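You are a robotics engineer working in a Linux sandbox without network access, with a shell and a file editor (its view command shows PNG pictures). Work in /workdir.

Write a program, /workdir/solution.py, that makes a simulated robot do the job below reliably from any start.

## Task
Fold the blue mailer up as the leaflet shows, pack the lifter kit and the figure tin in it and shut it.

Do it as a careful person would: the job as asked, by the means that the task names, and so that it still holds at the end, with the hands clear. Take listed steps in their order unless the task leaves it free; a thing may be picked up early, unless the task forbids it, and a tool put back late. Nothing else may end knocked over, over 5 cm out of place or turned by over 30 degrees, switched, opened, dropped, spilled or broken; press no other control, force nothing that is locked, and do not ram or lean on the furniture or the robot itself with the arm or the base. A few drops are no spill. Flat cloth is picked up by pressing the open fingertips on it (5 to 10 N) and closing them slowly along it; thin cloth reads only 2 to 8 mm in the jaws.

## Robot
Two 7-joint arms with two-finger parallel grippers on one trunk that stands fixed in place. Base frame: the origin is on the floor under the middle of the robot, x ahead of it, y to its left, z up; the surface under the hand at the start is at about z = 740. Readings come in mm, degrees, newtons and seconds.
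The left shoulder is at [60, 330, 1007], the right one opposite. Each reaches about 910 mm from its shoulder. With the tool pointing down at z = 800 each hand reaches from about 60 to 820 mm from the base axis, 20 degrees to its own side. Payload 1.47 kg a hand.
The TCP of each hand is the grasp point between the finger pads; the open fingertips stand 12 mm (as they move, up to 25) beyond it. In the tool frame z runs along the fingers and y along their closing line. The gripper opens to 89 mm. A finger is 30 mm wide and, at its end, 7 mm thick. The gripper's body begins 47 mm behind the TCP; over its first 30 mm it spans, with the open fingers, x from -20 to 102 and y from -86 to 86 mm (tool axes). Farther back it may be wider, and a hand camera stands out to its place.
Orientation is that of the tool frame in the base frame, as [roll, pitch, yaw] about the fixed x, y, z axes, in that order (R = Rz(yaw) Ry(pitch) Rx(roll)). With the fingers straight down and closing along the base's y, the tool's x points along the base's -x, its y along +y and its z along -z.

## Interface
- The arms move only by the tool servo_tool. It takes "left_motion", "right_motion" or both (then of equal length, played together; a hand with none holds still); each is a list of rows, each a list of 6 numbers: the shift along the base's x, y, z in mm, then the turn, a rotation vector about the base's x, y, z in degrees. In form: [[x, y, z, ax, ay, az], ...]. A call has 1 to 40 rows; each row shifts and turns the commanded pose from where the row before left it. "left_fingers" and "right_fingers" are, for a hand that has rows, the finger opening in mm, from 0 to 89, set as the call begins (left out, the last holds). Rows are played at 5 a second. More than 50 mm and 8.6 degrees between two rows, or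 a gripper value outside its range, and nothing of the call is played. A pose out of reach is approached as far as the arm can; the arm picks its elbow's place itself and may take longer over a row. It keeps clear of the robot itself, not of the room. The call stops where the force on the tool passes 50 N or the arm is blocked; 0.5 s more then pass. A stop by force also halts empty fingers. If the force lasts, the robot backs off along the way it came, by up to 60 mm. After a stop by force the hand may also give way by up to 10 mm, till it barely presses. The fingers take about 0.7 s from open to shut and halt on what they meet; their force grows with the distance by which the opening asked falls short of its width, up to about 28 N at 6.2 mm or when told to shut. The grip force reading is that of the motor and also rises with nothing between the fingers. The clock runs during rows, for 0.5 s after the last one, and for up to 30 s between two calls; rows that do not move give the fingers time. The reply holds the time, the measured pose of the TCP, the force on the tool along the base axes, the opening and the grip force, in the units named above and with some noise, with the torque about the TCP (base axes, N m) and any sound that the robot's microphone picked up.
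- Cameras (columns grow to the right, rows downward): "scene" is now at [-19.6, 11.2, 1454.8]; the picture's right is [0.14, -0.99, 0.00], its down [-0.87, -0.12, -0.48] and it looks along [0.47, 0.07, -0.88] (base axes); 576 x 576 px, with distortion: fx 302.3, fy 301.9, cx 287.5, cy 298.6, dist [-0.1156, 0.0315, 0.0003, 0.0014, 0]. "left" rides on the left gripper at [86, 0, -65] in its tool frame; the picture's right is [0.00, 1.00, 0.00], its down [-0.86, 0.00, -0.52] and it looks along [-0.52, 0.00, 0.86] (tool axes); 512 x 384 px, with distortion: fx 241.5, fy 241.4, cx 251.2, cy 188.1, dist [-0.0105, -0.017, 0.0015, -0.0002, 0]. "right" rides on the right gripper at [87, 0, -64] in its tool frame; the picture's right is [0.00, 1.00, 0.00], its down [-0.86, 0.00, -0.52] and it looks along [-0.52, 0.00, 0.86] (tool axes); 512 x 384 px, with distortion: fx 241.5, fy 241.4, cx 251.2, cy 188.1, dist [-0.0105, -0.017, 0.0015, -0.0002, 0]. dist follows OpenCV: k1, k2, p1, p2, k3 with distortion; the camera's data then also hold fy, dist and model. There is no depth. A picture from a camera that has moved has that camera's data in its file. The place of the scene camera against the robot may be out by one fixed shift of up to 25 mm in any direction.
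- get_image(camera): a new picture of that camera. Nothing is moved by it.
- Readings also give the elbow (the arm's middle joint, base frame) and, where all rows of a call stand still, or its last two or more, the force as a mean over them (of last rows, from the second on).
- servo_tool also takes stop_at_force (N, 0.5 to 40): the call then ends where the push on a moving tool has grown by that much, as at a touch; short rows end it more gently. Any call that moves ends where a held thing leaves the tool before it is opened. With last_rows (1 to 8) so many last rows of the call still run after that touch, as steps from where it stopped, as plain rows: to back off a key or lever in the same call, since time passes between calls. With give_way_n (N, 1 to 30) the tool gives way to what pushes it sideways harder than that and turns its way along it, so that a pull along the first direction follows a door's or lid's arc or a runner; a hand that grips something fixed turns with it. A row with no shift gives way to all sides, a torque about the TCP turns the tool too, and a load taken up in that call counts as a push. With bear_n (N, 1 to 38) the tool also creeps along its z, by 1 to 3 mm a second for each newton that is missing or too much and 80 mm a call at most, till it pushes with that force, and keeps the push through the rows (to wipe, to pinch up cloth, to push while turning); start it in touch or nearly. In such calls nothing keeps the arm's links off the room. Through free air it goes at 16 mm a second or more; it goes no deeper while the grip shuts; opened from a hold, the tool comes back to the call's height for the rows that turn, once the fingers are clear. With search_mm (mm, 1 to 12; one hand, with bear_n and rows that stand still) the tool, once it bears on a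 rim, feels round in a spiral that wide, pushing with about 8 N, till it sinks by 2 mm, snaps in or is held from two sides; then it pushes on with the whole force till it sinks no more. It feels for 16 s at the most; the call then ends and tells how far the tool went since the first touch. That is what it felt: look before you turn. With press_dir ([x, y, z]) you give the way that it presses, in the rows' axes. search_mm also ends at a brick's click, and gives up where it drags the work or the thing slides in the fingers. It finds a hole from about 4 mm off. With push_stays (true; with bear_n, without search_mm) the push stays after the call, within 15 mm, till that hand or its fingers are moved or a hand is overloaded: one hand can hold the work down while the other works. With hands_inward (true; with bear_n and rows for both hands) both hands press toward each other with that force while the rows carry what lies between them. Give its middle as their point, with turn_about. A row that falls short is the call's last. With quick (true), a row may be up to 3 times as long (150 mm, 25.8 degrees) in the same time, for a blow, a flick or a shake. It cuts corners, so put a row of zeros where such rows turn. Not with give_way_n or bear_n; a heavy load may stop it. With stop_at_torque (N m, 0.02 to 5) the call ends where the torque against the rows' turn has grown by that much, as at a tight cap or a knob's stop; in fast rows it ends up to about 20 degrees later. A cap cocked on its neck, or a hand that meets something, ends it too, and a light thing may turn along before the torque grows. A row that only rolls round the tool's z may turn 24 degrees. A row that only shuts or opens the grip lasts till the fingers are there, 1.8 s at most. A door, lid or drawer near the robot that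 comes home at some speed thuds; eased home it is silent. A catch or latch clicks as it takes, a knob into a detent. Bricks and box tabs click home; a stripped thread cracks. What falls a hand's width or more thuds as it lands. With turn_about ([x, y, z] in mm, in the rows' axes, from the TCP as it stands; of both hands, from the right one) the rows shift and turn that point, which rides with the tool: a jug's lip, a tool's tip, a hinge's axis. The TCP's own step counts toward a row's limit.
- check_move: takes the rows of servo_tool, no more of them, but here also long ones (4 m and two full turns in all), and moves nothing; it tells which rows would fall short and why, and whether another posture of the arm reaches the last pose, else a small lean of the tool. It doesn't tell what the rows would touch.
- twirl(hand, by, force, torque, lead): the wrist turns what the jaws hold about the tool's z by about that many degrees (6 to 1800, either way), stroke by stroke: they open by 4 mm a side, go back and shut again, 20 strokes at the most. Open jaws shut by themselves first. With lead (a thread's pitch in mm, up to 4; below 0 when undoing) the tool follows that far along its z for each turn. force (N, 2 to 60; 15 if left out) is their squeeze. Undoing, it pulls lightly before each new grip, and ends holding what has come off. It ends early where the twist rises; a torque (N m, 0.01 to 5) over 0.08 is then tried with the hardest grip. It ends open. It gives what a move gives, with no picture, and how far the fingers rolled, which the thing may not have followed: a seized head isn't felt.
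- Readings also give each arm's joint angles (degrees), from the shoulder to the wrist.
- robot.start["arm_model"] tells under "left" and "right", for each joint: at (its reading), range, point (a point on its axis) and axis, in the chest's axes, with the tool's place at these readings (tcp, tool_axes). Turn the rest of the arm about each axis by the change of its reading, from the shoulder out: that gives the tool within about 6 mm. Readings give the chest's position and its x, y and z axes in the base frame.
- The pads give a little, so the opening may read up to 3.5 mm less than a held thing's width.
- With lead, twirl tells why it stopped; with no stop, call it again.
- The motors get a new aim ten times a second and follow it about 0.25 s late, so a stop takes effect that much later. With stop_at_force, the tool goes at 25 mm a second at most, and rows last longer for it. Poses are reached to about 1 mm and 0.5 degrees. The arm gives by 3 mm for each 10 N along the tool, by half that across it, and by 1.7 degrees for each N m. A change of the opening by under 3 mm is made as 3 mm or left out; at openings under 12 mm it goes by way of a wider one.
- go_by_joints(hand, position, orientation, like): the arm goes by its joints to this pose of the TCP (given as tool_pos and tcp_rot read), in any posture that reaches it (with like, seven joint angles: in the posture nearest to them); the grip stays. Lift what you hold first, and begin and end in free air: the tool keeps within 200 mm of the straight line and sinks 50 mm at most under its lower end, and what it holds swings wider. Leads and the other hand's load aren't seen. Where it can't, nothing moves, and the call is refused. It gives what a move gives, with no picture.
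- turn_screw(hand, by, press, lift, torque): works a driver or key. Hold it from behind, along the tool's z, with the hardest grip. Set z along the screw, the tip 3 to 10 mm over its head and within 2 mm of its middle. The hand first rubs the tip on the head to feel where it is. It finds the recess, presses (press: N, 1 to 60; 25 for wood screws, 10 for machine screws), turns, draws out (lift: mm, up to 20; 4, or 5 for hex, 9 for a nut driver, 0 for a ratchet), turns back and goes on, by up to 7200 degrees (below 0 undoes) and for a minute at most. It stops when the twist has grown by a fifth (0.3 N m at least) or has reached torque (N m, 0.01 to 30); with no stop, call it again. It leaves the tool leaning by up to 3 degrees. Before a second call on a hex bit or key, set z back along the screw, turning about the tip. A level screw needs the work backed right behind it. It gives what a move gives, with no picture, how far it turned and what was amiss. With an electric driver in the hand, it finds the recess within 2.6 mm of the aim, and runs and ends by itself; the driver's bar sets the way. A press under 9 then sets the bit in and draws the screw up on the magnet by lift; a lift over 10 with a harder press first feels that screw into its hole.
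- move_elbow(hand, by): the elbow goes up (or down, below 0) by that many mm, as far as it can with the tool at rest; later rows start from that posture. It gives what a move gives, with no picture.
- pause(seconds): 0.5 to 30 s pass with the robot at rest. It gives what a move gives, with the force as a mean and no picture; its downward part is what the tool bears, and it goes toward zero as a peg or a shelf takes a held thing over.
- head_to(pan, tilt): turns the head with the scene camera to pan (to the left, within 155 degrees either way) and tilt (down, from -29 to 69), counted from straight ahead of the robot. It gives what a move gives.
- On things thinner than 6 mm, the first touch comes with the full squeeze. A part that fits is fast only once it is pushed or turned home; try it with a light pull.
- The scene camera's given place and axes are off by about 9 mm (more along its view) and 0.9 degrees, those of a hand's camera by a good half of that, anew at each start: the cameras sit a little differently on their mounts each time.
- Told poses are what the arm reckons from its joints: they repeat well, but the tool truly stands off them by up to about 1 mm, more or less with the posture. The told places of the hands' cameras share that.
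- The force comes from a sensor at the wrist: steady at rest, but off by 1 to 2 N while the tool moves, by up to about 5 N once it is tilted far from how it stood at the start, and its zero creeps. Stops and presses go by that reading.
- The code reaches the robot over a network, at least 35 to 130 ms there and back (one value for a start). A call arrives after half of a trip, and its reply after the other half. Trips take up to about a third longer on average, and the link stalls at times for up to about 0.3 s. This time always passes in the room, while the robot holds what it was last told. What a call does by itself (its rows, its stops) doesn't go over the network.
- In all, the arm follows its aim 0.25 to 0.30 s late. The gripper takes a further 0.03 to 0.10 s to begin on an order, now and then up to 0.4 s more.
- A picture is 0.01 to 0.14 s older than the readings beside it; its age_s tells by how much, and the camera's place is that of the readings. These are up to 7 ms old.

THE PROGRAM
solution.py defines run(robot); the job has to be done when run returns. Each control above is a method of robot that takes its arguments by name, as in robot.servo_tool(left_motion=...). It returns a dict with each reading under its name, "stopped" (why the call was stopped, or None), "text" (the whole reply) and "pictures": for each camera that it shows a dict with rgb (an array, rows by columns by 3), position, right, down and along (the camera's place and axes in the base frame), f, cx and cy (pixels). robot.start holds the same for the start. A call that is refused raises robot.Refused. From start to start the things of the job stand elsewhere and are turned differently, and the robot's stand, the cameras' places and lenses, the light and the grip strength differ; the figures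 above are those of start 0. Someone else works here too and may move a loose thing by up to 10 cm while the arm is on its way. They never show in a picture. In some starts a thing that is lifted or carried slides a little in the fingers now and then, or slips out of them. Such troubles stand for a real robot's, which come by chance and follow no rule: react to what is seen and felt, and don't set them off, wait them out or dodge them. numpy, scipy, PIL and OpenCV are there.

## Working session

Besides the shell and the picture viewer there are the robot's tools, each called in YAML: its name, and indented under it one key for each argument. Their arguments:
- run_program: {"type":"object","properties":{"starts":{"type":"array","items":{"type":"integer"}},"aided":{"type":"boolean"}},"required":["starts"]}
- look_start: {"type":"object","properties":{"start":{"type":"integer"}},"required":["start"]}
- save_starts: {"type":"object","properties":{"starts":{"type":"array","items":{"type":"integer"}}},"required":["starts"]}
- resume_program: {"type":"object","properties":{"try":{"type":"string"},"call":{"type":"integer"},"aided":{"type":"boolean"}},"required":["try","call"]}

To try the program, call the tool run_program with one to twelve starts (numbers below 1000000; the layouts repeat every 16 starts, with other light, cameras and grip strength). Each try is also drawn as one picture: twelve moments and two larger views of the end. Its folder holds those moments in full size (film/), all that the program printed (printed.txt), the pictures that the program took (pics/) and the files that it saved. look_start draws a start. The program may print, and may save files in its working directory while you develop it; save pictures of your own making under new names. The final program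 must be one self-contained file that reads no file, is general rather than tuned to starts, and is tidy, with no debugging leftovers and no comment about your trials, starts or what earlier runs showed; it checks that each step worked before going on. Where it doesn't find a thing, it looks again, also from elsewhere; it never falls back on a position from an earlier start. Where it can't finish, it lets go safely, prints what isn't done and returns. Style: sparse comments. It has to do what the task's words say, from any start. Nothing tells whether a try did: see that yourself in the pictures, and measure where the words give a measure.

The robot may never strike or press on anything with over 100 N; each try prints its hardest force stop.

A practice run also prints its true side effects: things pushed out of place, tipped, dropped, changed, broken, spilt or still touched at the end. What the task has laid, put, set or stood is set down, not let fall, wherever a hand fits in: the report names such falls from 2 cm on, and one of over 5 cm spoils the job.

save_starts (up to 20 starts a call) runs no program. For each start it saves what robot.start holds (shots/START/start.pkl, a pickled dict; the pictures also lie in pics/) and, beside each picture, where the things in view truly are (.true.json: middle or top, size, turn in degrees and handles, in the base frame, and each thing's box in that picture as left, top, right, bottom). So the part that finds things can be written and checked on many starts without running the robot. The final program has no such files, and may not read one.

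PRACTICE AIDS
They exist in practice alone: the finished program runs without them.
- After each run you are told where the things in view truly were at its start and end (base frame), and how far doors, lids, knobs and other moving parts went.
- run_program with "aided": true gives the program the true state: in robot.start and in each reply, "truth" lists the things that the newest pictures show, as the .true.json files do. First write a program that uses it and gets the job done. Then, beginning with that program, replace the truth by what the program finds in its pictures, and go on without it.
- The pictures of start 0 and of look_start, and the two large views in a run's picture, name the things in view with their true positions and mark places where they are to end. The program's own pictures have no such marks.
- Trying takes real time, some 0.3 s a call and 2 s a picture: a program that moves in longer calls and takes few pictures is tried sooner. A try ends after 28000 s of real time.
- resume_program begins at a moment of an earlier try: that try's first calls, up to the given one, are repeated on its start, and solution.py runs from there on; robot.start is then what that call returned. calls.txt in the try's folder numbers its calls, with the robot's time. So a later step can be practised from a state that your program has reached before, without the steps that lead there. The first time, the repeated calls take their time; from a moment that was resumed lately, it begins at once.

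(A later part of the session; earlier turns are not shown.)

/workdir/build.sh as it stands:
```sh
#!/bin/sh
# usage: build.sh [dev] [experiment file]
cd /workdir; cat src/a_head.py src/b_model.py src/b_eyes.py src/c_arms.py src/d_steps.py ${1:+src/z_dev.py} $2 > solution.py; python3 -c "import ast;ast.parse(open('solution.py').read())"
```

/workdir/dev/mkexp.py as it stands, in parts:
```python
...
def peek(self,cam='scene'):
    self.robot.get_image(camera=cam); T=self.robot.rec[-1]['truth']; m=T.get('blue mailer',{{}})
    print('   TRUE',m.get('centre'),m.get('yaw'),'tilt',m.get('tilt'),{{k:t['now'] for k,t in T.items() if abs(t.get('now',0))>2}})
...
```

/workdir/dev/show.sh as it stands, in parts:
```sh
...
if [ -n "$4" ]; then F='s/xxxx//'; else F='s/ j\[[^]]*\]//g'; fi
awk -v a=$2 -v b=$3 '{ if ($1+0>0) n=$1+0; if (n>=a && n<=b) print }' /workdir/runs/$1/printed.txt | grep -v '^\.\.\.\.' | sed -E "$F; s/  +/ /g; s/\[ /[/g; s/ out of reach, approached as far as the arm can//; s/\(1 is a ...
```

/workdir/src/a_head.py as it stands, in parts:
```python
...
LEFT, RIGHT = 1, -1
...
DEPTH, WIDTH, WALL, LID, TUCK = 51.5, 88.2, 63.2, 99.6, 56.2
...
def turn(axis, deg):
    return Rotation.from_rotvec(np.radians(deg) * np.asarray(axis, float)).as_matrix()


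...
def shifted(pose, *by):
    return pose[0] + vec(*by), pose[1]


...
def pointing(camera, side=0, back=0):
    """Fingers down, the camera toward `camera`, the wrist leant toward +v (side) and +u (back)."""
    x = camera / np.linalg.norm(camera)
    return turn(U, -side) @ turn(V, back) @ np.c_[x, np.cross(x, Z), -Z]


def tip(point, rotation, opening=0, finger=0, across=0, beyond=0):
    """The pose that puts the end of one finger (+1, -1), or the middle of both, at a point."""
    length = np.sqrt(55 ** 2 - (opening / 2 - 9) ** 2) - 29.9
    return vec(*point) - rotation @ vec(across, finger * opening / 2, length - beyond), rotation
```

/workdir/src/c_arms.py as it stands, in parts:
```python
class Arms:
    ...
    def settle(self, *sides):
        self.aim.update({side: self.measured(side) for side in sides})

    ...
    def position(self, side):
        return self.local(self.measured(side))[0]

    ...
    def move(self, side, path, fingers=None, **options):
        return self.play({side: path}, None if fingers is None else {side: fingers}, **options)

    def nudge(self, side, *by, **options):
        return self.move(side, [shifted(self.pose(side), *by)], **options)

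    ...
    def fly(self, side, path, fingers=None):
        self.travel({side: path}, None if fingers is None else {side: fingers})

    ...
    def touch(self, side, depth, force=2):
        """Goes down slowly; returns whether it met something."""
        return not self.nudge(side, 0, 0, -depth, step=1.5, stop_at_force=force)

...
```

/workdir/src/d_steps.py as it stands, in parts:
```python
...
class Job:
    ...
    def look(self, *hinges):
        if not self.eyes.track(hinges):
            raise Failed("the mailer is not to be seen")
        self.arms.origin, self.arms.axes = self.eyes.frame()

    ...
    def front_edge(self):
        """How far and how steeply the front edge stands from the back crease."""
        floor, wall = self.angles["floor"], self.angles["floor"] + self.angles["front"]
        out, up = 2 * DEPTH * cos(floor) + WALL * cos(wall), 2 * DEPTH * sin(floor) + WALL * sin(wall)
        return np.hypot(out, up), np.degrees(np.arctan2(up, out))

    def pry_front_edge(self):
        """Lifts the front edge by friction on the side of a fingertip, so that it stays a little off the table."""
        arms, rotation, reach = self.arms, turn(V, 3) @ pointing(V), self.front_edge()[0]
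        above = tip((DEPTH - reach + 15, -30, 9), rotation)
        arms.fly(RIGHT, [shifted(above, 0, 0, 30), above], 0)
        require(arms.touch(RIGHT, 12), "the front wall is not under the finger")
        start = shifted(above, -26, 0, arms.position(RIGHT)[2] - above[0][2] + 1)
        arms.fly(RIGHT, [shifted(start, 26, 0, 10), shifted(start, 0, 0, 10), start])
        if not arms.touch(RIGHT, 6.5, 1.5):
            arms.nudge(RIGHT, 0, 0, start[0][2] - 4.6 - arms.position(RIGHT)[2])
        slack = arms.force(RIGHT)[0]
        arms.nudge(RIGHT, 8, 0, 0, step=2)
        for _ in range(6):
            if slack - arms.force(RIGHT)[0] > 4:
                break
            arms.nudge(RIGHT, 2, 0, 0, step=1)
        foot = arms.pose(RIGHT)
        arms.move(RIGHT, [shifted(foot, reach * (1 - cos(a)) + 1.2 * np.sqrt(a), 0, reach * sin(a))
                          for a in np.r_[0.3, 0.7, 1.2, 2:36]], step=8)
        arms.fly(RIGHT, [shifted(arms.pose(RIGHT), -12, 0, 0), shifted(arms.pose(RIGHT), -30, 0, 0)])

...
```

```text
truly, parts that move: blue mailer back wall turns from 90 (shut) to 0 (open) degrees: -0 at the start, -0 to 142.5 on the way, 91.1 at the end; blue mailer left outer wall turns from 90 (shut) to 0 (open) degrees: -0 at the start, -0 to 90.4 on the way, 89.6 at the end; blue mailer left back ear turns from 90 (shut) to 0 (open) degrees: 0 at the start, -13.1 to 154.6 on the way, 89.4 at the end; blue mailer front wall turns from 90 (shut) to 0 (open) degrees: 0 at the start, -19.2 to 146 on the way, 89.2 at the end; blue mailer left wall top turns from 90 (shut) to 0 (open) degrees: -0 at the start, -0 to 95.9 on the way, 91.5 at the end; blue mailer left front ear turns from 90 (shut) to 0 (open) degrees: -0 at the start, -21.5 to 153.2 on the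 way, 90 at the end; blue mailer lid turns from 90 (shut) to 0 (open) degrees: -0 at the start, -101.3 to 91.5 on the way, 91.3 at the end; blue mailer right back ear turns from 90 (shut) to 0 (open) degrees: 0 at the start, -13.1 to 154.2 on the way, 89.4 at the end
88 -32  66 -12] 
372 tuck_in:1195<shut:1205  r[-38.8  -1.  101.3] e[-0.8 -1.   0.2] F[-0.4  0.2  1.1] w0.0 j[ 24  46  48  88 -36  63  -9] 
373 tuck_in:1196<shut:1205  r[-38.2  -0.7  86.4] e[0.7 0.3 1.1] F[-0.2 -1.4  5.4] w0.0 j[ 24  47  47  88 -37  62  -8] 
375 rest:749<shut:1206  r[ -29.5 -150.1  218.3] e[ 0.5 -0.1 -1.7] F[ 0.  -0.5  0.3] w0.0 j[-14  12  68 112 -13  64 -29] 
376 rest:751<shut:1206 go_by_joints right [-73  54 107 148 -13  19 -51] [174.9, -535.1, 1190.0] 
377 rest:752<shut:1206  r[ -16.8 -200.   260. ] e[ 0.6  0.7 -0.3] F[0.1 0.  0. ] w88.8 j[-73  54 107 148 -14  19 -51] 
378 rest:749<shut:1207  l[  1.5 200.  167.1] e[ 0.2  0.5 -5.6] F[1.  1.5 0.6] w10.0 j[-99  24  65 127  28  79 -45] 
379 rest:751<shut:1207 go_by_joints left [-131   36  102  128   16   83 -114] [-9.0, 487.0, 1250.0] 
380 rest:752<shut:1207  l[-22.4 199.7 260.4] e[0.6 0.  0.3] F[0.8 1.3 0.3] w88.4 j[-131   36  102  128   16   83 -114] 
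383 LOOK shut:1209 [408.  198.9  -0.8] err [-1.  -0.1  0.2] q [550   1] lid*=89/91  1s
........................................................................................................................................................................................................................................................................................................................................................................................................................................................................................................................................................................................................................................................................................................................................................................................................................................................................................................................................................................................................................................................................................................................................................................................................................................................................................................................................................................................................................................................................................................................................

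start 268: the program ran to its end; ended at 740 s after 440 calls; force stops 0; side effects: none; picture: runs/060_start268/film.png
truly, at the start (base frame, mm): blue mailer middle [352.0, 183.0, 741.0], turned -83.0 degrees; lifter kit middle [455.0, -86.0, 759.0], turned 32.0 degrees; blue mailer inside top [356.0, 184.0, 743.0], turned -83.0 degrees; figure tin middle [503.0, -174.0, 758.0], turned 25.0 degrees; swap goods board middle [479.0, -130.0, 745.0], turned 29.0 degrees; blue mailer right inner wall middle [374.0, -4.0, 741.0], turned to -0.0 degrees (shut 90.0, open 0.0); blue mailer right wall top middle [371.0, 29.0, 741.0], turned to -0.0 degrees (shut 90.0, open 0.0); blue mailer right back ear middle [446.0, 86.0, 741.0], turned to 0.0 degrees (shut 90.0, open 0.0); blue mailer right lid wing middle [527.0, 103.0, 741.0], turned to 0.0 degrees (shut 90.0, open 0.0); blue mailer right outer wall middle [366.0, 64.0, 741.0], turned to -0.0 degrees (shut 90.0, open 0.0); blue mailer back wall middle [435.0, 193.0, 741.0], turned to -0.0 degrees (shut 90.0, open 0.0); blue mailer right front ear middle [284.0, 67.0, 741.0], turned to -0.0 degrees (shut 90.0, open 0.0); blue mailer left back ear middle [421.0, 300.0, 741.0], turned to 0.0 degrees (shut 90.0, open 0.0); blue mailer lid middle [516.0, 202.0, 741.0], turned to -0.0 degrees (shut 90.0, open 0.0); blue mailer left outer wall middle [338.0, 302.0, 741.0], turned to -0.0 degrees (shut 90.0, open 0.0); blue mailer left lid wing middle [504.0, 302.0, 741.0], turned to 0.0 degrees (shut 90.0, open 0.0)
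truly, at the end (base frame, mm): blue mailer right wall top middle [417.0, 145.0, 805.0], turned to 86.6 degrees (shut 90.0, open 0.0); blue mailer left wall top middle [411.0, 315.0, 805.0], turned to 89.9 degrees (shut 90.0, open 0.0); blue mailer right lid wing middle [418.0, 153.0, 779.0], turned to 89.1 degrees (shut 90.0, open 0.0); blue mailer right outer wall middle [417.0, 142.0, 773.0], turned to 89.6 degrees (shut 90.0, open 0.0); blue mailer left lid wing middle [413.0, 308.0, 779.0], turned to 89.0 degrees (shut 90.0, open 0.0); blue mailer left outer wall middle [411.0, 319.0, 773.0], turned to 89.6 degrees (shut 90.0, open 0.0); blue mailer right inner wall middle [417.0, 149.0, 774.0], turned to 92.7 degrees (shut 90.0, open 0.0); blue mailer left inner wall middle [411.0, 312.0, 774.0], turned to 89.4 degrees (shut 90.0, open 0.0); blue mailer lid middle [414.0, 230.0, 802.0], turned to 91.3 degrees (shut 90.0, open 0.0); blue mailer front wall middle [362.0, 228.0, 773.0], turned to 89.2 degrees (shut 90.0, open 0.0); blue mailer tuck flap middle [365.0, 228.0, 772.0], turned to 88.3 degrees (shut 90.0, open 0.0); blue mailer back wall middle [465.0, 232.0, 773.0], turned to 91.2 degrees (shut 90.0, open 0.0); swap goods board middle [479.0, -130.0, 745.0], turned 29.0 degrees; mailer leaflet middle [762.0, 158.0, 873.0], turned -82.0 degrees
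truly, parts that move: blue mailer right inner wall turns from 90 (shut) to 0 (open) degrees: -0 at the start, -0 to 109.3 on the way, 92.7 at the end; blue mailer right wall top turns from 90 (shut) to 0 (open) degrees: -0 at the start, -0 to 99.1 on the way, 86.6 at the end; blue mailer right back ear turns from 90 (shut) to 0 (open) degrees: 0 at the start, -15.8 to 156.4 on the way, 89.5 at the end; blue mailer right lid wing turns from 90 (shut) to 0 (open) degrees: 0 at the start, 0 to 156.5 on the way, 89.1 at the end; blue mailer right outer wall turns from 90 (shut) to 0 (open) degrees: -0 at the start, -0 to 90.4 on the way, 89.6 at the end; blue mailer back wall turns from 90 (shut) to 0 (open) degrees: -0 at the start, -0 to 143.5 on the way, 91.2 at the end; blue mailer right front ear turns from 90 (shut) to 0 (open) degrees: -0 at the start, -22.2 to 153 on the way, 89.5 at the end; blue mailer left back ear turns from 90 (shut) to 0 (open) degrees: 0 at the start, -15.8 to 153.5 on the way, 89.4 at the end
429 tuck_in:1195<shut:1205  r[-38.3  -0.3 100.7] e[-0.3 -0.3 -0.4] F[ 0.3 -0.8  0.6] w0.0 j[ 30  51  47  78 -38  67 -12] 
430 tuck_in:1196<shut:1205  r[-38.2  -0.9  85.9] e[ 0.1 -0.6  1.2] F[-0.2 -1.4  5.1] w0.0 j[ 30  52  46  79 -38  65 -12] 
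432 rest:749<shut:1206  r[ -29.6 -150.5  219.2] e[ 0.4 -0.5 -0.8] F[ 0.3 -0.7 -0.1] w0.0 j[ -4  20  62 105 -20  67 -27] 
433 rest:751<shut:1206 go_by_joints right [-65  52 103 145 -15  16 -47] [200.1, -510.1, 1199.2] 
434 rest:752<shut:1206  r[ -27.  -199.1  259.4] e[ 0.3 -0.   0. ] F[-1.3 -1.1 -1.7] w88.7 j[-65  52 103 145 -16  16 -47] 
435 rest:749<shut:1207  l[  1.4 198.1 167.9] e[-0.5 -0.6 -4.8] F[0.  0.4 0.4] w9.1 j[-100   24   61  125   28   81  -46] 
436 rest:751<shut:1207 go_by_joints left [-127   33   95  123   16   87 -118] [7.8, 487.1, 1255.1] 
437 rest:752<shut:1207  l[-13.1 201.2 260. ] e[ 0.2  0.2 -0.3] F[-0.2  0.5  0.6] w88.3 j[-127   33   95  123   16   87 -118] 
440 LOOK shut:1209 [412.5 230.6   2.2] err [-1.5  0.6  0.2] q [538   5] lid*=89/91  1s
........................................................................................................................................................................................................................................................................................................................................................................................................................................................................................................................................................................................................................................................................................................................................................................................................................................................................................................................................................................................................................................................................................................................................................................................................................................................................................................................................................................................................................................................................................................................................

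start 270: the program ran to its end; ended at 634 s after 384 calls; force stops 0; side effects: none; picture: runs/060_start270/film.png
truly, at the start (base frame, mm): blue mailer middle [342.0, 149.0, 741.0], turned -87.0 degrees; lifter kit middle [373.0, -216.0, 759.0], turned 80.0 degrees; blue mailer inside top [346.0, 150.0, 743.0], turned -87.0 degrees; figure tin middle [471.0, -239.0, 758.0], turned 73.0 degrees; swap goods board middle [422.0, -227.0, 745.0], turned 77.0 degrees; blue mailer back wall middle [425.0, 153.0, 741.0], turned to -0.0 degrees (shut 90.0, open 0.0); blue mailer lid middle [507.0, 157.0, 741.0], turned to -0.0 degrees (shut 90.0, open 0.0); blue mailer left back ear middle [419.0, 261.0, 741.0], turned to 0.0 degrees (shut 90.0, open 0.0); blue mailer right back ear middle [429.0, 46.0, 741.0], turned to 0.0 degrees (shut 90.0, open 0.0); blue mailer right inner wall middle [351.0, -39.0, 741.0], turned to -0.0 degrees (shut 90.0, open 0.0); blue mailer left lid wing middle [502.0, 257.0, 741.0], turned to 0.0 degrees (shut 90.0, open 0.0); blue mailer right lid wing middle [511.0, 57.0, 741.0], turned to 0.0 degrees (shut 90.0, open 0.0); blue mailer tuck flap middle [584.0, 161.0, 741.0], turned to -0.0 degrees (shut 90.0, open 0.0); blue mailer left outer wall middle [337.0, 269.0, 741.0], turned to -0.0 degrees (shut 90.0, open 0.0); blue mailer right wall top middle [350.0, -5.0, 741.0], turned to -0.0 degrees (shut 90.0, open 0.0); blue mailer right outer wall middle [348.0, 29.0, 741.0], turned to -0.0 degrees (shut 90.0, open 0.0)
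truly, at the end (base frame, mm): blue mailer left wall top middle [417.0, 233.0, 804.0], turned to 91.0 degrees (shut 90.0, open 0.0); blue mailer right wall top middle [424.0, 63.0, 805.0], turned to 86.3 degrees (shut 90.0, open 0.0); blue mailer left lid wing middle [419.0, 225.0, 779.0], turned to 89.5 degrees (shut 90.0, open 0.0); blue mailer left outer wall middle [417.0, 236.0, 773.0], turned to 89.6 degrees (shut 90.0, open 0.0); blue mailer right outer wall middle [424.0, 59.0, 773.0], turned to 89.6 degrees (shut 90.0, open 0.0); blue mailer right lid wing middle [425.0, 71.0, 779.0], turned to 89.9 degrees (shut 90.0, open 0.0); blue mailer left inner wall middle [417.0, 229.0, 774.0], turned to 88.4 degrees (shut 90.0, open 0.0); blue mailer right inner wall middle [424.0, 66.0, 774.0], turned to 93.1 degrees (shut 90.0, open 0.0); blue mailer lid middle [421.0, 148.0, 802.0], turned to 91.3 degrees (shut 90.0, open 0.0); blue mailer front wall middle [368.0, 146.0, 773.0], turned to 89.3 degrees (shut 90.0, open 0.0); blue mailer back wall middle [471.0, 150.0, 773.0], turned to 91.1 degrees (shut 90.0, open 0.0); swap goods board middle [422.0, -227.0, 745.0], turned 77.0 degrees; mailer leaflet middle [786.0, -25.0, 873.0], turned -109.0 degrees
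truly, parts that move: blue mailer back wall turns from 90 (shut) to 0 (open) degrees: -0 at the start, -0 to 143.5 on the way, 91.1 at the end; blue mailer lid turns from 90 (shut) to 0 (open) degrees: -0 at the start, -100.2 to 91.5 on the way, 91.3 at the end; blue mailer left back ear turns from 90 (shut) to 0 (open) degrees: 0 at the start, -15.7 to 154.1 on the way, 90 at the end; blue mailer right back ear turns from 90 (shut) to 0 (open) degrees: 0 at the start, -15.7 to 155.9 on the way, 89.4 at the end; blue mailer right inner wall turns from 90 (shut) to 0 (open) degrees: -0 at the start, -0 to 108.9 on the way, 93.1 at the end; blue mailer left lid wing turns from 90 (shut) to 0 (open) degrees: 0 at the start, 0 to 157.3 on the way, 89.5 at the end; blue mailer right lid wing turns from 90 (shut) to 0 (open) degrees: 0 at the start, 0 to 157.9 on the way, 89.9 at the end; blue mailer tuck flap turns from 90 (shut) to 0 (open) degrees: -0 at the start, -1.9 to 134 on the way, 88.3 at the end
73 tuck_in:1195<shut:1205  r[-38.2   0.5 102.3] e[-0.2  0.5  1.2] F[-0.  -0.5  1.5] w0.0 j[ 14  39  51  99 -35  59 -15] 
374 tuck_in:1196<shut:1205  r[-38.    0.9  85.7] e[ 0.1  0.4 -0.6] F[0.4 0.7 2.2] w0.0 j[ 15  41  50 100 -36  57 -14] 
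376 rest:749<shut:1206  r[ -30.3 -150.2  218.7] e[-0.3 -0.2 -1.3] F[ 0.3 -0.   0. ] w0.0 j[-31   1  76 118  -1  62 -47] 
377 rest:751<shut:1206 go_by_joints right [-83  58 109 149 -12  26 -57] [138.9, -561.9, 1175.1] 
378 rest:752<shut:1206  r[ -29.1 -199.2  259.8] e[-0.4 -0.3 -0.4] F[ 0.1 -0.   0.1] w88.8 j[-83  58 109 149 -12  26 -57] 
379 rest:749<shut:1207  l[  1.8 199.5 167.9] e[ 0.2 -0.2 -4.8] F[-0.5  1.9  1.4] w9.3 j[-108   18   77  136   37   74  -46] 
380 rest:751<shut:1207 go_by_joints left [-132   34  109  133   21   77 -113] [-5.0, 476.0, 1257.8] 
381 rest:752<shut:1207  l[-11.8 200.7 260. ] e[-0.8 -0.5  0. ] F[-0.5  1.9  1.4] w88.8 j[-132   35  109  134   21   77 -112] 
384 LOOK shut:1209 [419.3 147.3   2.2] err [-0.7 -0.7  0.2] q [536   1] lid*=90/91  1s
........................................................................................................................................................................................................................................................................................................................................................................................................................................................................................................................................................................................................................................................................................................................................................................................................................................................................................................................................................................................................................................................................................................................................................................................................................................................................................................................................................................................................................................................................................................................................

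start 271: the program ran to its end; ended at 679 s after 384 calls; force stops 0; side effects: none; picture: runs/060_start271/film.png
truly, at the start (base frame, mm): blue mailer middle [332.0, 109.0, 741.0], turned -112.0 degrees; lifter kit middle [394.0, -346.0, 759.0], turned -117.0 degrees; blue mailer inside top [336.0, 108.0, 743.0], turned -112.0 degrees; figure tin middle [308.0, -295.0, 758.0], turned -124.0 degrees; blue mailer left back ear middle [448.0, 178.0, 741.0], turned to 0.0 degrees (shut 90.0, open 0.0); blue mailer back wall middle [409.0, 78.0, 741.0], turned to -0.0 degrees (shut 90.0, open 0.0); blue mailer left lid wing middle [522.0, 140.0, 741.0], turned to 0.0 degrees (shut 90.0, open 0.0); blue mailer lid middle [484.0, 48.0, 741.0], turned to -0.0 degrees (shut 90.0, open 0.0); blue mailer left outer wall middle [377.0, 220.0, 741.0], turned to -0.0 degrees (shut 90.0, open 0.0); blue mailer left wall top middle [390.0, 253.0, 741.0], turned to -0.0 degrees (shut 90.0, open 0.0); swap goods board middle [351.0, -320.0, 745.0], turned -120.0 degrees; blue mailer left inner wall middle [403.0, 284.0, 741.0], turned to -0.0 degrees (shut 90.0, open 0.0); blue mailer tuck flap middle [556.0, 18.0, 741.0], turned to -0.0 degrees (shut 90.0, open 0.0); blue mailer right back ear middle [367.0, -21.0, 741.0], turned to 0.0 degrees (shut 90.0, open 0.0); blue mailer right lid wing middle [447.0, -45.0, 741.0], turned to 0.0 degrees (shut 90.0, open 0.0); blue mailer left front ear middle [297.0, 239.0, 741.0], turned to -0.0 degrees (shut 90.0, open 0.0)
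truly, at the end (base frame, mm): blue mailer left wall top middle [407.0, 211.0, 804.0], turned to 93.0 degrees (shut 90.0, open 0.0); blue mailer right wall top middle [413.0, 41.0, 804.0], turned to 91.0 degrees (shut 90.0, open 0.0); blue mailer left lid wing middle [409.0, 203.0, 779.0], turned to 89.6 degrees (shut 90.0, open 0.0); blue mailer left outer wall middle [407.0, 215.0, 773.0], turned to 89.6 degrees (shut 90.0, open 0.0); blue mailer right outer wall middle [413.0, 38.0, 773.0], turned to 89.6 degrees (shut 90.0, open 0.0); blue mailer right lid wing middle [414.0, 49.0, 779.0], turned to 90.4 degrees (shut 90.0, open 0.0); blue mailer left inner wall middle [407.0, 208.0, 773.0], turned to 86.3 degrees (shut 90.0, open 0.0); blue mailer right inner wall middle [413.0, 45.0, 774.0], turned to 88.3 degrees (shut 90.0, open 0.0); blue mailer lid middle [410.0, 126.0, 803.0], turned to 91.1 degrees (shut 90.0, open 0.0); blue mailer tuck flap middle [361.0, 125.0, 773.0], turned to 88.5 degrees (shut 90.0, open 0.0); blue mailer front wall middle [358.0, 124.0, 773.0], turned to 89.2 degrees (shut 90.0, open 0.0); blue mailer back wall middle [461.0, 128.0, 773.0], turned to 91.1 degrees (shut 90.0, open 0.0); swap goods board middle [351.0, -320.0, 745.0], turned -120.0 degrees; mailer leaflet middle [747.0, 169.0, 873.0], turned -86.0 degrees
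truly, parts that move: blue mailer left back ear turns from 90 (shut) to 0 (open) degrees: 0 at the start, -14.2 to 158.1 on the way, 89.4 at the end; blue mailer back wall turns from 90 (shut) to 0 (open) degrees: -0 at the start, -0 to 143 on the way, 91.1 at the end; blue mailer left lid wing turns from 90 (shut) to 0 (open) degrees: 0 at the start, 0 to 156.6 on the way, 89.6 at the end; blue mailer lid turns from 90 (shut) to 0 (open) degrees: -0 at the start, -101.2 to 91.5 on the way, 91.1 at the end; blue mailer left outer wall turns from 90 (shut) to 0 (open) degrees: -0 at the start, -0 to 90.4 on the way, 89.6 at the end; blue mailer left wall top turns from 90 (shut) to 0 (open) degrees: -0 at the start, -0 to 96.3 on the way, 93 at the end; blue mailer left inner wall turns from 90 (shut) to 0 (open) degrees: -0 at the start, -0 to 108.3 on the way, 86.3 at the end; blue mailer tuck flap turns from 90 (shut) to 0 (open) degrees: -0 at the start, -1.9 to 134.7 on the way, 88.5 at the end
 tuck_in:1195<shut:1205  r[-38.3  -0.  101.5] e[-0.3 -0.   0.4] F[0.1 0.6 1. ] w0.0 j[-77 -37 125 106  36  56 -60] 
374 tuck_in:1196<shut:1205  r[-38.6  -0.1  85.4] e[-0.3 -0.1 -0.1] F[-0.1  0.9  2.6] w0.0 j[-78 -38 126 107  38  54 -61] 
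376 rest:749<shut:1206  r[ -29.9 -149.3  218.8] e[ 0.1  0.7 -1.2] F[-0.5  0.6  0.3] w0.0 j[-32 -14  71 123  15  63 -61] 
377 rest:751<shut:1206 go_by_joints right [-89  62 110 151 -12  31 -58] [113.9, -577.9, 1163.0] 
378 rest:752<shut:1206  r[ -25.9 -199.3  260.2] e[ 0.4  0.6 -0.5] F[-0.3  0.2  0. ] w88.8 j[-89  61 110 152 -13  30 -58] 
379 rest:749<shut:1207  l[  0.4 199.7 165.8] e[-0.6  0.5 -6.2] F[-0.7 -0.6 -1.3] w10.0 j[-114   15   86  140   40   73  -47] 
380 rest:751<shut:1207 go_by_joints left [-132   42  112  138   16   73 -106] [-25.0, 495.8, 1238.8] 
381 rest:752<shut:1207  l[-13.3 201.2 260.5] e[-0.1  0.2  0. ] F[-0.5 -0.6 -1.2] w88.8 j[-132   42  112  138   16   73 -106] 
384 LOOK shut:1209 [409.4 126.4   2. ] err [-0.6  0.4  0. ] q [573   1] lid*=89/91  1s
........................................................................................................................................................................................................................................................................................................................................................................................................................................................................................................................................................................................................................................................................................................................................................................................................................................................................................................................................................................................................................................................................................................................................................................................................................................................................................................................................................................................................................................................................................................................................

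start 258: the program ran to its end; ended at 648 s after 385 calls; force stops 0; side effects: none; picture: runs/060_start258/film.png
truly, at the start (base frame, mm): blue mailer middle [335.0, 180.0, 741.0], turned -106.0 degrees; lifter kit middle [397.0, -107.0, 759.0], turned -2.0 degrees; blue mailer inside top [339.0, 179.0, 743.0], turned -106.0 degrees; figure tin middle [388.0, -207.0, 758.0], turned -9.0 degrees; swap goods board middle [393.0, -157.0, 745.0], turned -5.0 degrees; blue mailer left back ear middle [443.0, 261.0, 741.0], turned to 0.0 degrees (shut 90.0, open 0.0); blue mailer left lid wing middle [521.0, 231.0, 741.0], turned to 0.0 degrees (shut 90.0, open 0.0); blue mailer left outer wall middle [369.0, 296.0, 741.0], turned to -0.0 degrees (shut 90.0, open 0.0); blue mailer left wall top middle [378.0, 329.0, 741.0], turned to -0.0 degrees (shut 90.0, open 0.0); blue mailer left inner wall middle [388.0, 362.0, 741.0], turned to -0.0 degrees (shut 90.0, open 0.0); blue mailer back wall middle [415.0, 157.0, 741.0], turned to -0.0 degrees (shut 90.0, open 0.0); blue mailer right lid wing middle [465.0, 38.0, 741.0], turned to 0.0 degrees (shut 90.0, open 0.0); blue mailer lid middle [493.0, 135.0, 741.0], turned to -0.0 degrees (shut 90.0, open 0.0); blue mailer right back ear middle [383.0, 54.0, 741.0], turned to 0.0 degrees (shut 90.0, open 0.0); blue mailer left front ear middle [287.0, 306.0, 741.0], turned to -0.0 degrees (shut 90.0, open 0.0); blue mailer right inner wall middle [282.0, -1.0, 741.0], turned to -0.0 degrees (shut 90.0, open 0.0)
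truly, at the end (base frame, mm): blue mailer left wall top middle [412.0, 312.0, 804.0], turned to 92.2 degrees (shut 90.0, open 0.0); blue mailer right wall top middle [423.0, 142.0, 805.0], turned to 87.4 degrees (shut 90.0, open 0.0); blue mailer left lid wing middle [413.0, 304.0, 779.0], turned to 89.1 degrees (shut 90.0, open 0.0); blue mailer left outer wall middle [411.0, 315.0, 773.0], turned to 89.6 degrees (shut 90.0, open 0.0); blue mailer right lid wing middle [424.0, 150.0, 779.0], turned to 89.1 degrees (shut 90.0, open 0.0); blue mailer right outer wall middle [423.0, 139.0, 773.0], turned to 89.6 degrees (shut 90.0, open 0.0); blue mailer left inner wall middle [412.0, 308.0, 774.0], turned to 87.1 degrees (shut 90.0, open 0.0); blue mailer right inner wall middle [423.0, 146.0, 774.0], turned to 92.0 degrees (shut 90.0, open 0.0); blue mailer lid middle [417.0, 227.0, 802.0], turned to 91.3 degrees (shut 90.0, open 0.0); blue mailer front wall middle [365.0, 224.0, 773.0], turned to 89.2 degrees (shut 90.0, open 0.0); blue mailer back wall middle [468.0, 230.0, 773.0], turned to 91.1 degrees (shut 90.0, open 0.0); swap goods board middle [393.0, -157.0, 745.0], turned -5.0 degrees
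truly, parts that move: blue mailer left back ear turns from 90 (shut) to 0 (open) degrees: 0 at the start, -15.6 to 152.9 on the way, 89.4 at the end; blue mailer left lid wing turns from 90 (shut) to 0 (open) degrees: 0 at the start, 0 to 156 on the way, 89.1 at the end; blue mailer left outer wall turns from 90 (shut) to 0 (open) degrees: -0 at the start, -0 to 90.3 on the way, 89.6 at the end; blue mailer left wall top turns from 90 (shut) to 0 (open) degrees: -0 at the start, -0 to 97.7 on the way, 92.2 at the end; blue mailer left inner wall turns from 90 (shut) to 0 (open) degrees: -0 at the start, -0 to 108.7 on the way, 87.1 at the end; blue mailer back wall turns from 90 (shut) to 0 (open) degrees: -0 at the start, -0 to 143.5 on the way, 91.1 at the end; blue mailer right lid wing turns from 90 (shut) to 0 (open) degrees: 0 at the start, 0 to 150.8 on the way, 89.1 at the end; blue mailer lid turns from 90 (shut) to 0 (open) degrees: -0 at the start, -101.8 to 91.5 on the way, 91.3 at the end
] 
374 tuck_in:1195<shut:1205  r[-37.5   1.1 102.1] e[0.5 1.1 1. ] F[-0.5  0.4  0.9] w0.0 j[ 29  50  47  79 -38  67 -14] 
375 tuck_in:1196<shut:1205  r[-37.4   1.3  85.9] e[ 0.1  0.2 -0.2] F[ 0.1 -0.3  3.7] w0.0 j[ 29  51  46  80 -38  65 -13] 
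377 rest:749<shut:1206  r[ -28.6 -150.6  218.5] e[ 1.4 -0.6 -1.5] F[ 0.3 -0.6  0. ] w0.0 j[ -4  21  62 104 -20  67 -29] 
378 rest:751<shut:1206 go_by_joints right [-66  52 104 145 -14  16 -49] [198.0, -512.1, 1197.9] 
379 rest:752<shut:1206  r[ -33.8 -197.8  259.9] e[ 0.1 -0.2 -0.2] F[-0.3  0.  -0.3] w88.8 j[-66  52 104 145 -14  16 -49] 
380 rest:749<shut:1207  l[  1.5 199.1 167.7] e[-0.5 -0.4 -5.1] F[-0.2 -0.4  0.5] w9.7 j[-104   22   64  128   29   80  -46] 
381 rest:751<shut:1207 go_by_joints left [-127   34   96  123   16   86 -117] [6.8, 488.0, 1254.0] 
382 rest:752<shut:1207  l[ -6.2 201.  260.4] e[0.  0.  0.1] F[-0.2  0.   0.3] w88.8 j[-127   34   96  123   16   86 -117] 
385 LOOK shut:1209 [415.1 226.7   4.1] err [-1.9 -0.3  0.1] q [545   4] lid*=91/91  1s
........................................................................................................................................................................................................................................................................................................................................................................................................................................................................................................................................................................................................................................................................................................................................................................................................................................................................................................................................................................................................................................................................................................................................................................................................................................................................................................................................................................................................................................................................................................................................
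```

```bash
cd /workdir; cp -r src src_v6; for s in 260 262 263 265 266 267 268 270 271 258; do echo == $s; grep -E '!!|Trouble|Not done' runs/060_start$s/printed.txt | sed -e 's/ e\[[^]]*\]//; s/ out of reach, approached as far as the arm can//' | cut -c1-230 | head -8; done
```

```text
== 260
Trouble: the front edge does not come up
== 262
== 263
== 265
== 266
50 lift_front_edge:866<fold_front_wall:895  r[-103.3  -31.8   99.2] F[0.  0.1 0.3] w60.1 j[ 52  28  26 106 -35  49  40]  !!right hand: row 3 (row 3: the arm would meet the other arm; short by 3.0 mm and 3.0 degrees)
Trouble: a pose is out of the arm's reach
52 rest:749<retreat:785  r[-106.4  -34.6  114.1] F[0.  0.  0.3] w79.9 j[ 51  26  26 106 -34  50  40]  !!right hand: row 1 (row 1: the arm would meet the other arm; short by 20.0 mm and 0.0 degrees)
80 lift_front_edge:866<fold_front_wall:895  r[-100.3  -37.9   99.8] F[ 0.2 -0.2  0.2] w60.1 j[ 51  26  27 110 -42  47  46]  !!right hand: row 3 (row 3: the arm would meet the other arm; short by 12.0 mm and 6.0 degrees)
Trouble: a pose is out of the arm's reach
82 rest:749<retreat:785  r[-104.2  -41.7  115.6] F[0.2 0.1 0.1] w79.9 j[ 51  24  28 110 -40  48  46]  !!right hand: row 1 (row 1: the arm would meet the other arm; short by 17.0 mm and 0.0 degrees)
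110 lift_front_edge:866<fold_front_wall:895  r[-100.5  -37.6  100.4] F[ 0.1 -0.2  0.1] w60.1 j[ 50  26  27 110 -42  47  46]  !!right hand: row 3 (row 3: the arm would meet the other arm; short by 12.0 mm and 6.0 degrees)
Trouble: a pose is out of the arm's reach
== 267
== 268
214 roll_side:1031  l[-23.2  83.5  31.6] F[ 0.3 -0.3  0.3] w16.3 j[ -99   12   97  158  -29   27 -155] !!stopped in row 4 (left hand): the held thing left the tool; the commanded pose is now the measured one
340 put_in:1128<pack:1146  r[ -30.  -267.6   67.4] F[ 0.5 -0.3  0. ] w46.7 j[-94 -15 135 133  17  38 -64] !!stopped in row 11 (right hand): the held thing left the tool; the commanded pose is now the measured one
Trouble: stopped in row 11 (right hand): the held thing left the tool; the commanded pose is now the measured one
== 270
== 271
== 258
```

```bash
cd /workdir; grep -E 'pry_front|Trouble|LOOK' runs/060_start260/printed.txt | sed -n 4,50p | sed -e 's/ j\[.*\]//; s/<fold_front_wall:[0-9]*//; s/pry_front_edge//; s/w0.0//' | cut -c1-110; echo; awk '$1>=28 && $1<=51' runs/060_start266/printed.txt | grep -vE 'LOOK|CALIB|SPOT' | sed -e 's/ e\[[^]]*\]//; s/ F\[[^]]*\]//' | cut -c1-140 | (head -5; tail -3)
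```

```text
39 :838  r[-98.3 -30.6  33.3] e[ 0.1 -0.6 -0. ] F[-0.5 -0.3  0. ]  
40 :839  r[-98.4 -30.4  27.6] e[-0.1  0.2  6.3] F[-0.5  0.   0.7]  touch
41 :841  r[-124.5  -30.5   28.7] e[-0.  -0.5  0.1] F[-0.2  0.2  0. ]  
42 :842  r[-124.5  -30.4   22.2] e[-0.1  0.1  0. ] F[-0.1  0.1 -0.3]  
43 :843  r[-124.1  -30.1   23.8] e[ 0.3  0.4 -0.2] F[-0.2 -0.2  0. ]  
44 :845  r[-120.6  -30.2   24.3] e[-4.2  0.3  0.3] F[-9.6 -0.3  3.9]  
45 :851  r[-79.7 -29.9 119.4] e[-0.4  0.5  0.1] F[-0.3 -0.4 -0.2]  
46 :853  r[-108.7  -30.6  119.6] e[ 0.6 -0.1  0.3] F[ 0.4 -0.  -0.1]  
49 LOOK confirm:739 [303.5  74.1   3.5] err [-0.5  1.1  0.5] q [289  18] floor*=1/nan front*=1/-0  0s
50 :838  r[-99.  -29.6  33. ] e[-0.6  0.4 -0.3] F[ 0.3  0.1 -0.1]  
51 :839  r[-99.5 -29.7  27.6] e[-0.5 -0.2  6.6] F[ 0.1 -0.1  0.4]  touch
52 :841  r[-123.8  -30.4   28.4] e[ 0.6 -0.4 -0.2] F[ 0.1 -0.2 -0.4]  
53 :842  r[-123.9  -30.1   22.3] e[-0.1  0.3  0.4] F[-0.  -0.3 -0.3]  
54 :843  r[-124.2  -30.8   23.3] e[-0.4 -0.4 -0.3] F[-0.1 -0.1 -0.3]  
55 :845  r[-122.7  -29.9   23.4] e[-6.9  0.5 -0.2] F[-12.1  -1.4   2.9]  
56 :851  r[-79.1 -29.6 119.4] e[-0.4  0.8  0.5] F[-0.3 -0.2  0. ]  
57 :853  r[-108.4  -30.4  119.9] e[0.3 0.  1. ] F[ 0.3 -0.1  0.1]  
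60 LOOK confirm:739 [303.7  74.    3.5] err [-0.3  1.   0.5] q [294  19] floor*=1/nan front*=0/-0  0s
61 :838  r[-98.4 -29.4  33.1] e[-0.   0.6 -0.2] F[0.2 0.1 0.2]  
62 :839  r[-98.9 -29.5  27.6] e[-0.5 -0.1  6.5] F[0.1 0.2 0.7]  touch
63 :841  r[-124.4  -30.3   28.4] e[-0.  -0.3 -0.2] F[-0.1  0.2 -0.4]  
64 :842  r[-124.1  -30.2   22.3] e[0.3 0.1 0.4] F[-0.4 -0.2 -0.1]  
65 :843  r[-124.8  -30.    23.3] e[-0.4  0.3 -0.3] F[ 0.1 -0.1 -0.3]  
66 :845  r[-123.1  -30.2   23.5] e[-6.7  0.1 -0.1] F[-12.1  -1.3   2.6]  
67 :851  r[-79.5 -30.8 118.8] e[-0.2 -0.5 -0.1] F[ 0.1 -0.1  0. ]  
68 :853  r[-109.5  -30.8  119.4] e[-0.3 -0.5  0.5] F[ 0.   0.1 -0.3]  
71 LOOK confirm:739 [304.1  73.7   3.5] err [0.1 0.7 0.5] q [288  17] floor*=1/nan front*=-1/-0  0s
Trouble: the front edge does not come up
82 LOOK take_stock:789 [303.3  73.8   3.7] err [-0.7 -0.2  0.7] q [717  15]   4s
89 LOOK gather:797<take_stock:792 [303.3  73.7   3.7] err [-0.7 -0.3  0.7] q [717  17]   0s
94 LOOK confirm:739 [303.6  74.3   3.6] err [-0.4  0.3  0.6] q [306  26]   0s
100 LOOK confirm:739 [303.7  74.    3.5] err [-0.3  0.   0.5] q [279  21] back*=-1/0  0s
101 :838  r[-97.9 -30.1  33.5] e[ 0.6 -0.1  0.2] F[0.1 0.3 0.2]  
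102 :839  r[-98.7 -30.2  27.5] e[-0.8 -0.1  6. ] F[-0.  -0.2  1. ]  touch
103 :841  r[-124.5  -29.9   28.8] e[-0.1  0.1  0.3] F[-0.4  0.2  0. ]  
104 :842  r[-123.8  -31.1   23.8] e[ 0.7 -1.2  1.5] F[-0.1  0.3 -0.3]  touch
105 :845  r[-118.5  -29.8   24.6] e[-2.7  1.3  0.8] F[-4.8 -1.2  2.6]  
106 :851  r[-83.8 -29.9 119.9] e[-5.2  1.2  0.8] F[-11.2  -3.    5.7]  
107 :853  r[-108.8  -30.8  119.2] e[-0.2  0.3  0.1] F[-0.2  0.  -0.4]  
110 LOOK confirm:739 [306.4  73.7   3.6] err [-0.6  0.7  0.6] q [276  23] floor*=5/nan front*=0/0 back=-1/5 ti
123 LOOK fold_front_wall:900 [307.7  70.1   4. ] err [ 0.7  0.1 -0. ] q [403  45] back*=43/45  0s
127 LOOK confirm:739 [390.1 139.    1.9] err [ 1.1  1.  -0.1] q [367  86] back*=40/42  6s
137 LOOK fold_front_wall:909 [389.5 134.3   2.4] err [-0.5  0.3  0.4] q [667  60] floor*=-1/nan front*=88/87 b
144 LOOK confirm:739<fold_back_wall:929 [392.3 132.1   2.5] err [ 2.3 -1.9  0.5] q [382  75] back*=38/38 earRf
155 LOOK fold_back_wall:938 [387.7 133.2   2.9] err [-0.3  0.2 -0.1] q [654  30] front*=89/nan back*=80/nan ea
165 LOOK confirm:739<fold_ears:964 [388.5 133.    2.9] err [ 0.5 -0.  -0.1] q [461  26] front*=87/87 earLf=4/-
171 LOOK fold_ears:967 [389.3 132.9   3.2] err [ 0.3 -0.1  0.2] q [405  31] back*=79/80 earLf=3/-11 earRf=-1/-

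28 raise_front_wall:874<fold_front_wall:895 go_by_joints left [-39  36  56 111   3  76 -23] [239.0, 418.1, 1227.9] 
29 raise_front_wall:875<fold_front_wall:895 go_by_joints right [ 39  20  34 114 -21  41  30] [150.9, -217.9, 1267.0] 
33 pin:756<fold_front_wall:895  l[97.6 -4.8 29.3] w0.0 j[-29  46  49 112  -1  64 -21] 
34 pin:757<fold_front_wall:895  l[97.4 -5.3 26.7] w0.0 j[-29  46  49 112  -1  64 -21] touch
35 pin:758<fold_front_wall:895  l[97.5 -5.1 25. ] w0.0 j[-29  46  48 112  -2  64 -21] 
```

```bash
cd /workdir; cat > /tmp/e.py <<'EOF'
def work(self):
    a=self.arms; a.settle(LEFT,RIGHT); peek(self)
    a.nudge(LEFT,0,0,10); a.touch(LEFT,14); a.nudge(LEFT,0,0,-1.5)
    for k in range(3): a.nudge(LEFT,5,0,0,step=3)
    peek(self)
    a.nudge(LEFT,0,0,15); self.look()
    rot=turn(V,3)@pointing(V); reach=self.front_edge()[0]
    above=tip((DEPTH-reach+15,-30,9),rot)
    a.fly(RIGHT,[shifted(above,0,0,30),above],0); a.touch(RIGHT,12)
    start=shifted(above,-26,0,a.position(RIGHT)[2]-above[0][2]+1)
    a.fly(RIGHT,[shifted(start,26,0,10),shifted(start,0,0,10),start])
    a.move(RIGHT,[shifted(start,0,0,-3)],step=2)
    for k in range(3): a.nudge(RIGHT,7,0,0,step=3)
    peek(self)
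EOF
python3 dev/mkexp.py 060_start260 38 /tmp/e.py; sed -n '36,42p' runs/060_start260/calls.txt | cut -c1-120
```

```text
36 51.8 s get_image
37 51.9 s get_image
38 52.0 s get_image
39 53.9 s servo_tool
40 55.7 s servo_tool
41 56.9 s servo_tool
42 58.5 s servo_tool
```

resume_program:
  try: "060_start260"
  call: 38
  aided: true

```text
start 260: the program ran to its end; ended at 68 s after 20 calls; force stops 0; side effects: swap box front is still touched; picture: runs/061_start260/film.png
truly, at the start (base frame, mm): blue mailer middle [303.0, 73.0, 741.0], turned -87.0 degrees; lifter kit middle [379.0, -351.0, 759.0], turned 169.0 degrees; blue mailer inside top [307.0, 74.0, 743.0], turned -87.0 degrees; figure tin middle [402.0, -254.0, 758.0], turned 162.0 degrees; blue mailer left lid wing middle [462.0, 183.0, 741.0], turned to 0.0 degrees (shut 90.0, open 0.0); blue mailer lid middle [468.0, 83.0, 741.0], turned to -0.0 degrees (shut 90.0, open 0.0); blue mailer tuck flap middle [545.0, 87.0, 741.0], turned to -0.0 degrees (shut 90.0, open 0.0); blue mailer back wall middle [386.0, 78.0, 741.0], turned to -0.0 degrees (shut 90.0, open 0.0); blue mailer left back ear middle [379.0, 185.0, 741.0], turned to 0.0 degrees (shut 90.0, open 0.0); blue mailer right lid wing middle [473.0, -17.0, 741.0], turned to 0.0 degrees (shut 90.0, open 0.0); blue mailer right back ear middle [391.0, -29.0, 741.0], turned to 0.0 degrees (shut 90.0, open 0.0); blue mailer left outer wall middle [297.0, 193.0, 741.0], turned to -0.0 degrees (shut 90.0, open 0.0); blue mailer left wall top middle [295.0, 228.0, 741.0], turned to -0.0 degrees (shut 90.0, open 0.0); mailer leaflet middle [779.0, 95.0, 873.0], turned -107.0 degrees; blue mailer left inner wall middle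 [293.0, 262.0, 741.0], turned to -0.0 degrees (shut 90.0, open 0.0); swap goods board middle [391.0, -302.0, 745.0], turned 166.0 degrees
truly, at the end (base frame, mm): blue mailer middle [329.0, 75.0, 742.0], turned -86.0 degrees; lifter kit middle [379.0, -351.0, 759.0], turned 169.0 degrees; blue mailer inside top [333.0, 76.0, 743.0], turned -86.0 degrees; figure tin middle [402.0, -254.0, 758.0], turned 162.0 degrees; blue mailer back wall middle [412.0, 81.0, 742.0], turned to 0.0 degrees (shut 90.0, open 0.0); blue mailer front wall middle [247.0, 70.0, 742.0], turned to -0.0 degrees (shut 90.0, open 0.0); blue mailer lid middle [493.0, 86.0, 742.0], turned to 0.0 degrees (shut 90.0, open 0.0); blue mailer right front ear middle [254.0, -37.0, 742.0], turned to 0.0 degrees (shut 90.0, open 0.0); blue mailer right back ear middle [417.0, -27.0, 742.0], turned to 0.0 degrees (shut 90.0, open 0.0); blue mailer left back ear middle [404.0, 188.0, 742.0], turned to 0.0 degrees (shut 90.0, open 0.0); blue mailer right lid wing middle [499.0, -14.0, 742.0], turned to 0.0 degrees (shut 90.0, open 0.0); blue mailer left lid wing middle [487.0, 185.0, 742.0], turned to 0.1 degrees (shut 90.0, open 0.0); blue mailer left front ear middle [241.0, 178.0, 742.0], turned to 0.0 degrees (shut 90.0, open 0.0); blue mailer right outer wall middle [337.0, -44.0, 742.0], turned to 0.0 degrees (shut 90.0, open 0.0); blue mailer left outer wall middle [322.0, 195.0, 742.0], turned to 0.0 degrees (shut 90.0, open 0.0); blue mailer tuck flap middle [571.0, 90.0, 742.0], turned to -0.0 degrees (shut 90.0, open 0.0)
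truly, parts that move: blue mailer left lid wing turns from 90 (shut) to 0 (open) degrees: 0 at the start, 0 to 0.1 on the way, 0.1 at the end; blue mailer lid turns from 90 (shut) to 0 (open) degrees: -0 at the start, -0 to -0 on the way, 0 at the end; blue mailer tuck flap turns from 90 (shut) to 0 (open) degrees: -0 at the start, -0 to -0 on the way, -0 at the end; blue mailer back wall turns from 90 (shut) to 0 (open) degrees: -0 at the start, -0 to -0 on the way, 0 at the end; blue mailer left back ear turns from 90 (shut) to 0 (open) degrees: 0 at the start, 0 to 0 on the way, 0 at the end; blue mailer right lid wing turns from 90 (shut) to 0 (open) degrees: 0 at the start, 0 to 0 on the way, 0 at the end; blue mailer right back ear turns from 90 (shut) to 0 (open) degrees: 0 at the start, 0 to 0 on the way, 0 at the end; blue mailer left outer wall turns from 90 (shut) to 0 (open) degrees: -0 at the start, -0 to -0 on the way, 0 at the end
lt 0 {}
47 _work:1350  l[113.3  -4.5  40.3] e[ 0.1  0.2 -0.4] F[ 0.1 -0.3  0.1] w0.0 j[-45  39  63 138  17  27  -3] 
50 LOOK _work:1350 [315.7  74.1   3.5] err [-0.3  0.1  0.5] q [303  23]   0s
51 _work:1350  r[-98.9 -29.6  33.2] e[-0.4  0.4 -0.1] F[-0.1 -0.4  0.1] w0.0 j[-54 -20 122 140  35  35 -54] 
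52 _work:1350  r[-97.9 -30.5  27.7] e[ 0.9 -1.   6.5] F[-0.3  0.   0.3] w0.0 j[-55 -20 123 140  36  35 -55] touch
53 _work:1350  r[-124.4  -29.6   28.8] e[0.  0.4 0.1] F[-0.1  0.   0.2] w0.0 j[-50 -18 122 143  35  34 -51] 
54 _work:1350  r[-124.9  -30.2   25.9] e[-0.5 -0.2  0.2] F[-0.2  0.2 -0.3] w0.0 j[-50 -19 122 143  36  33 -51] 
55 _work:1350  r[-118.3  -30.2   26.1] e[-0.9 -0.2  0.4] F[-0.6 -0.3  0.2] w0.0 j[-51 -19 122 142  36  33 -52] 
56 _work:1350  r[-111.4  -29.9   26.5] e[-1.   0.1  0.8] F[-1.4  0.7  2.5] w0.0 j[-52 -20 123 142  36  34 -53] 
57 _work:1350  r[-104.7  -30.4   26.6] e[-1.3 -0.4  0.9] F[-2.1 -1.3  4.6] w0.0 j[-54 -20 123 141  37  34 -54] 
   TRUE [329.0, 75.0, 742.0] -86.0 tilt 0 {}
........................................................................................................................................................................................................................................................................................................................................................................................................................................................................................................................................................................................................................................................................................................................................................................................................................................................................................................................................................................................................................................................................................................................................................................................................................................................................................................................................................................................................................................................................................................................................
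```

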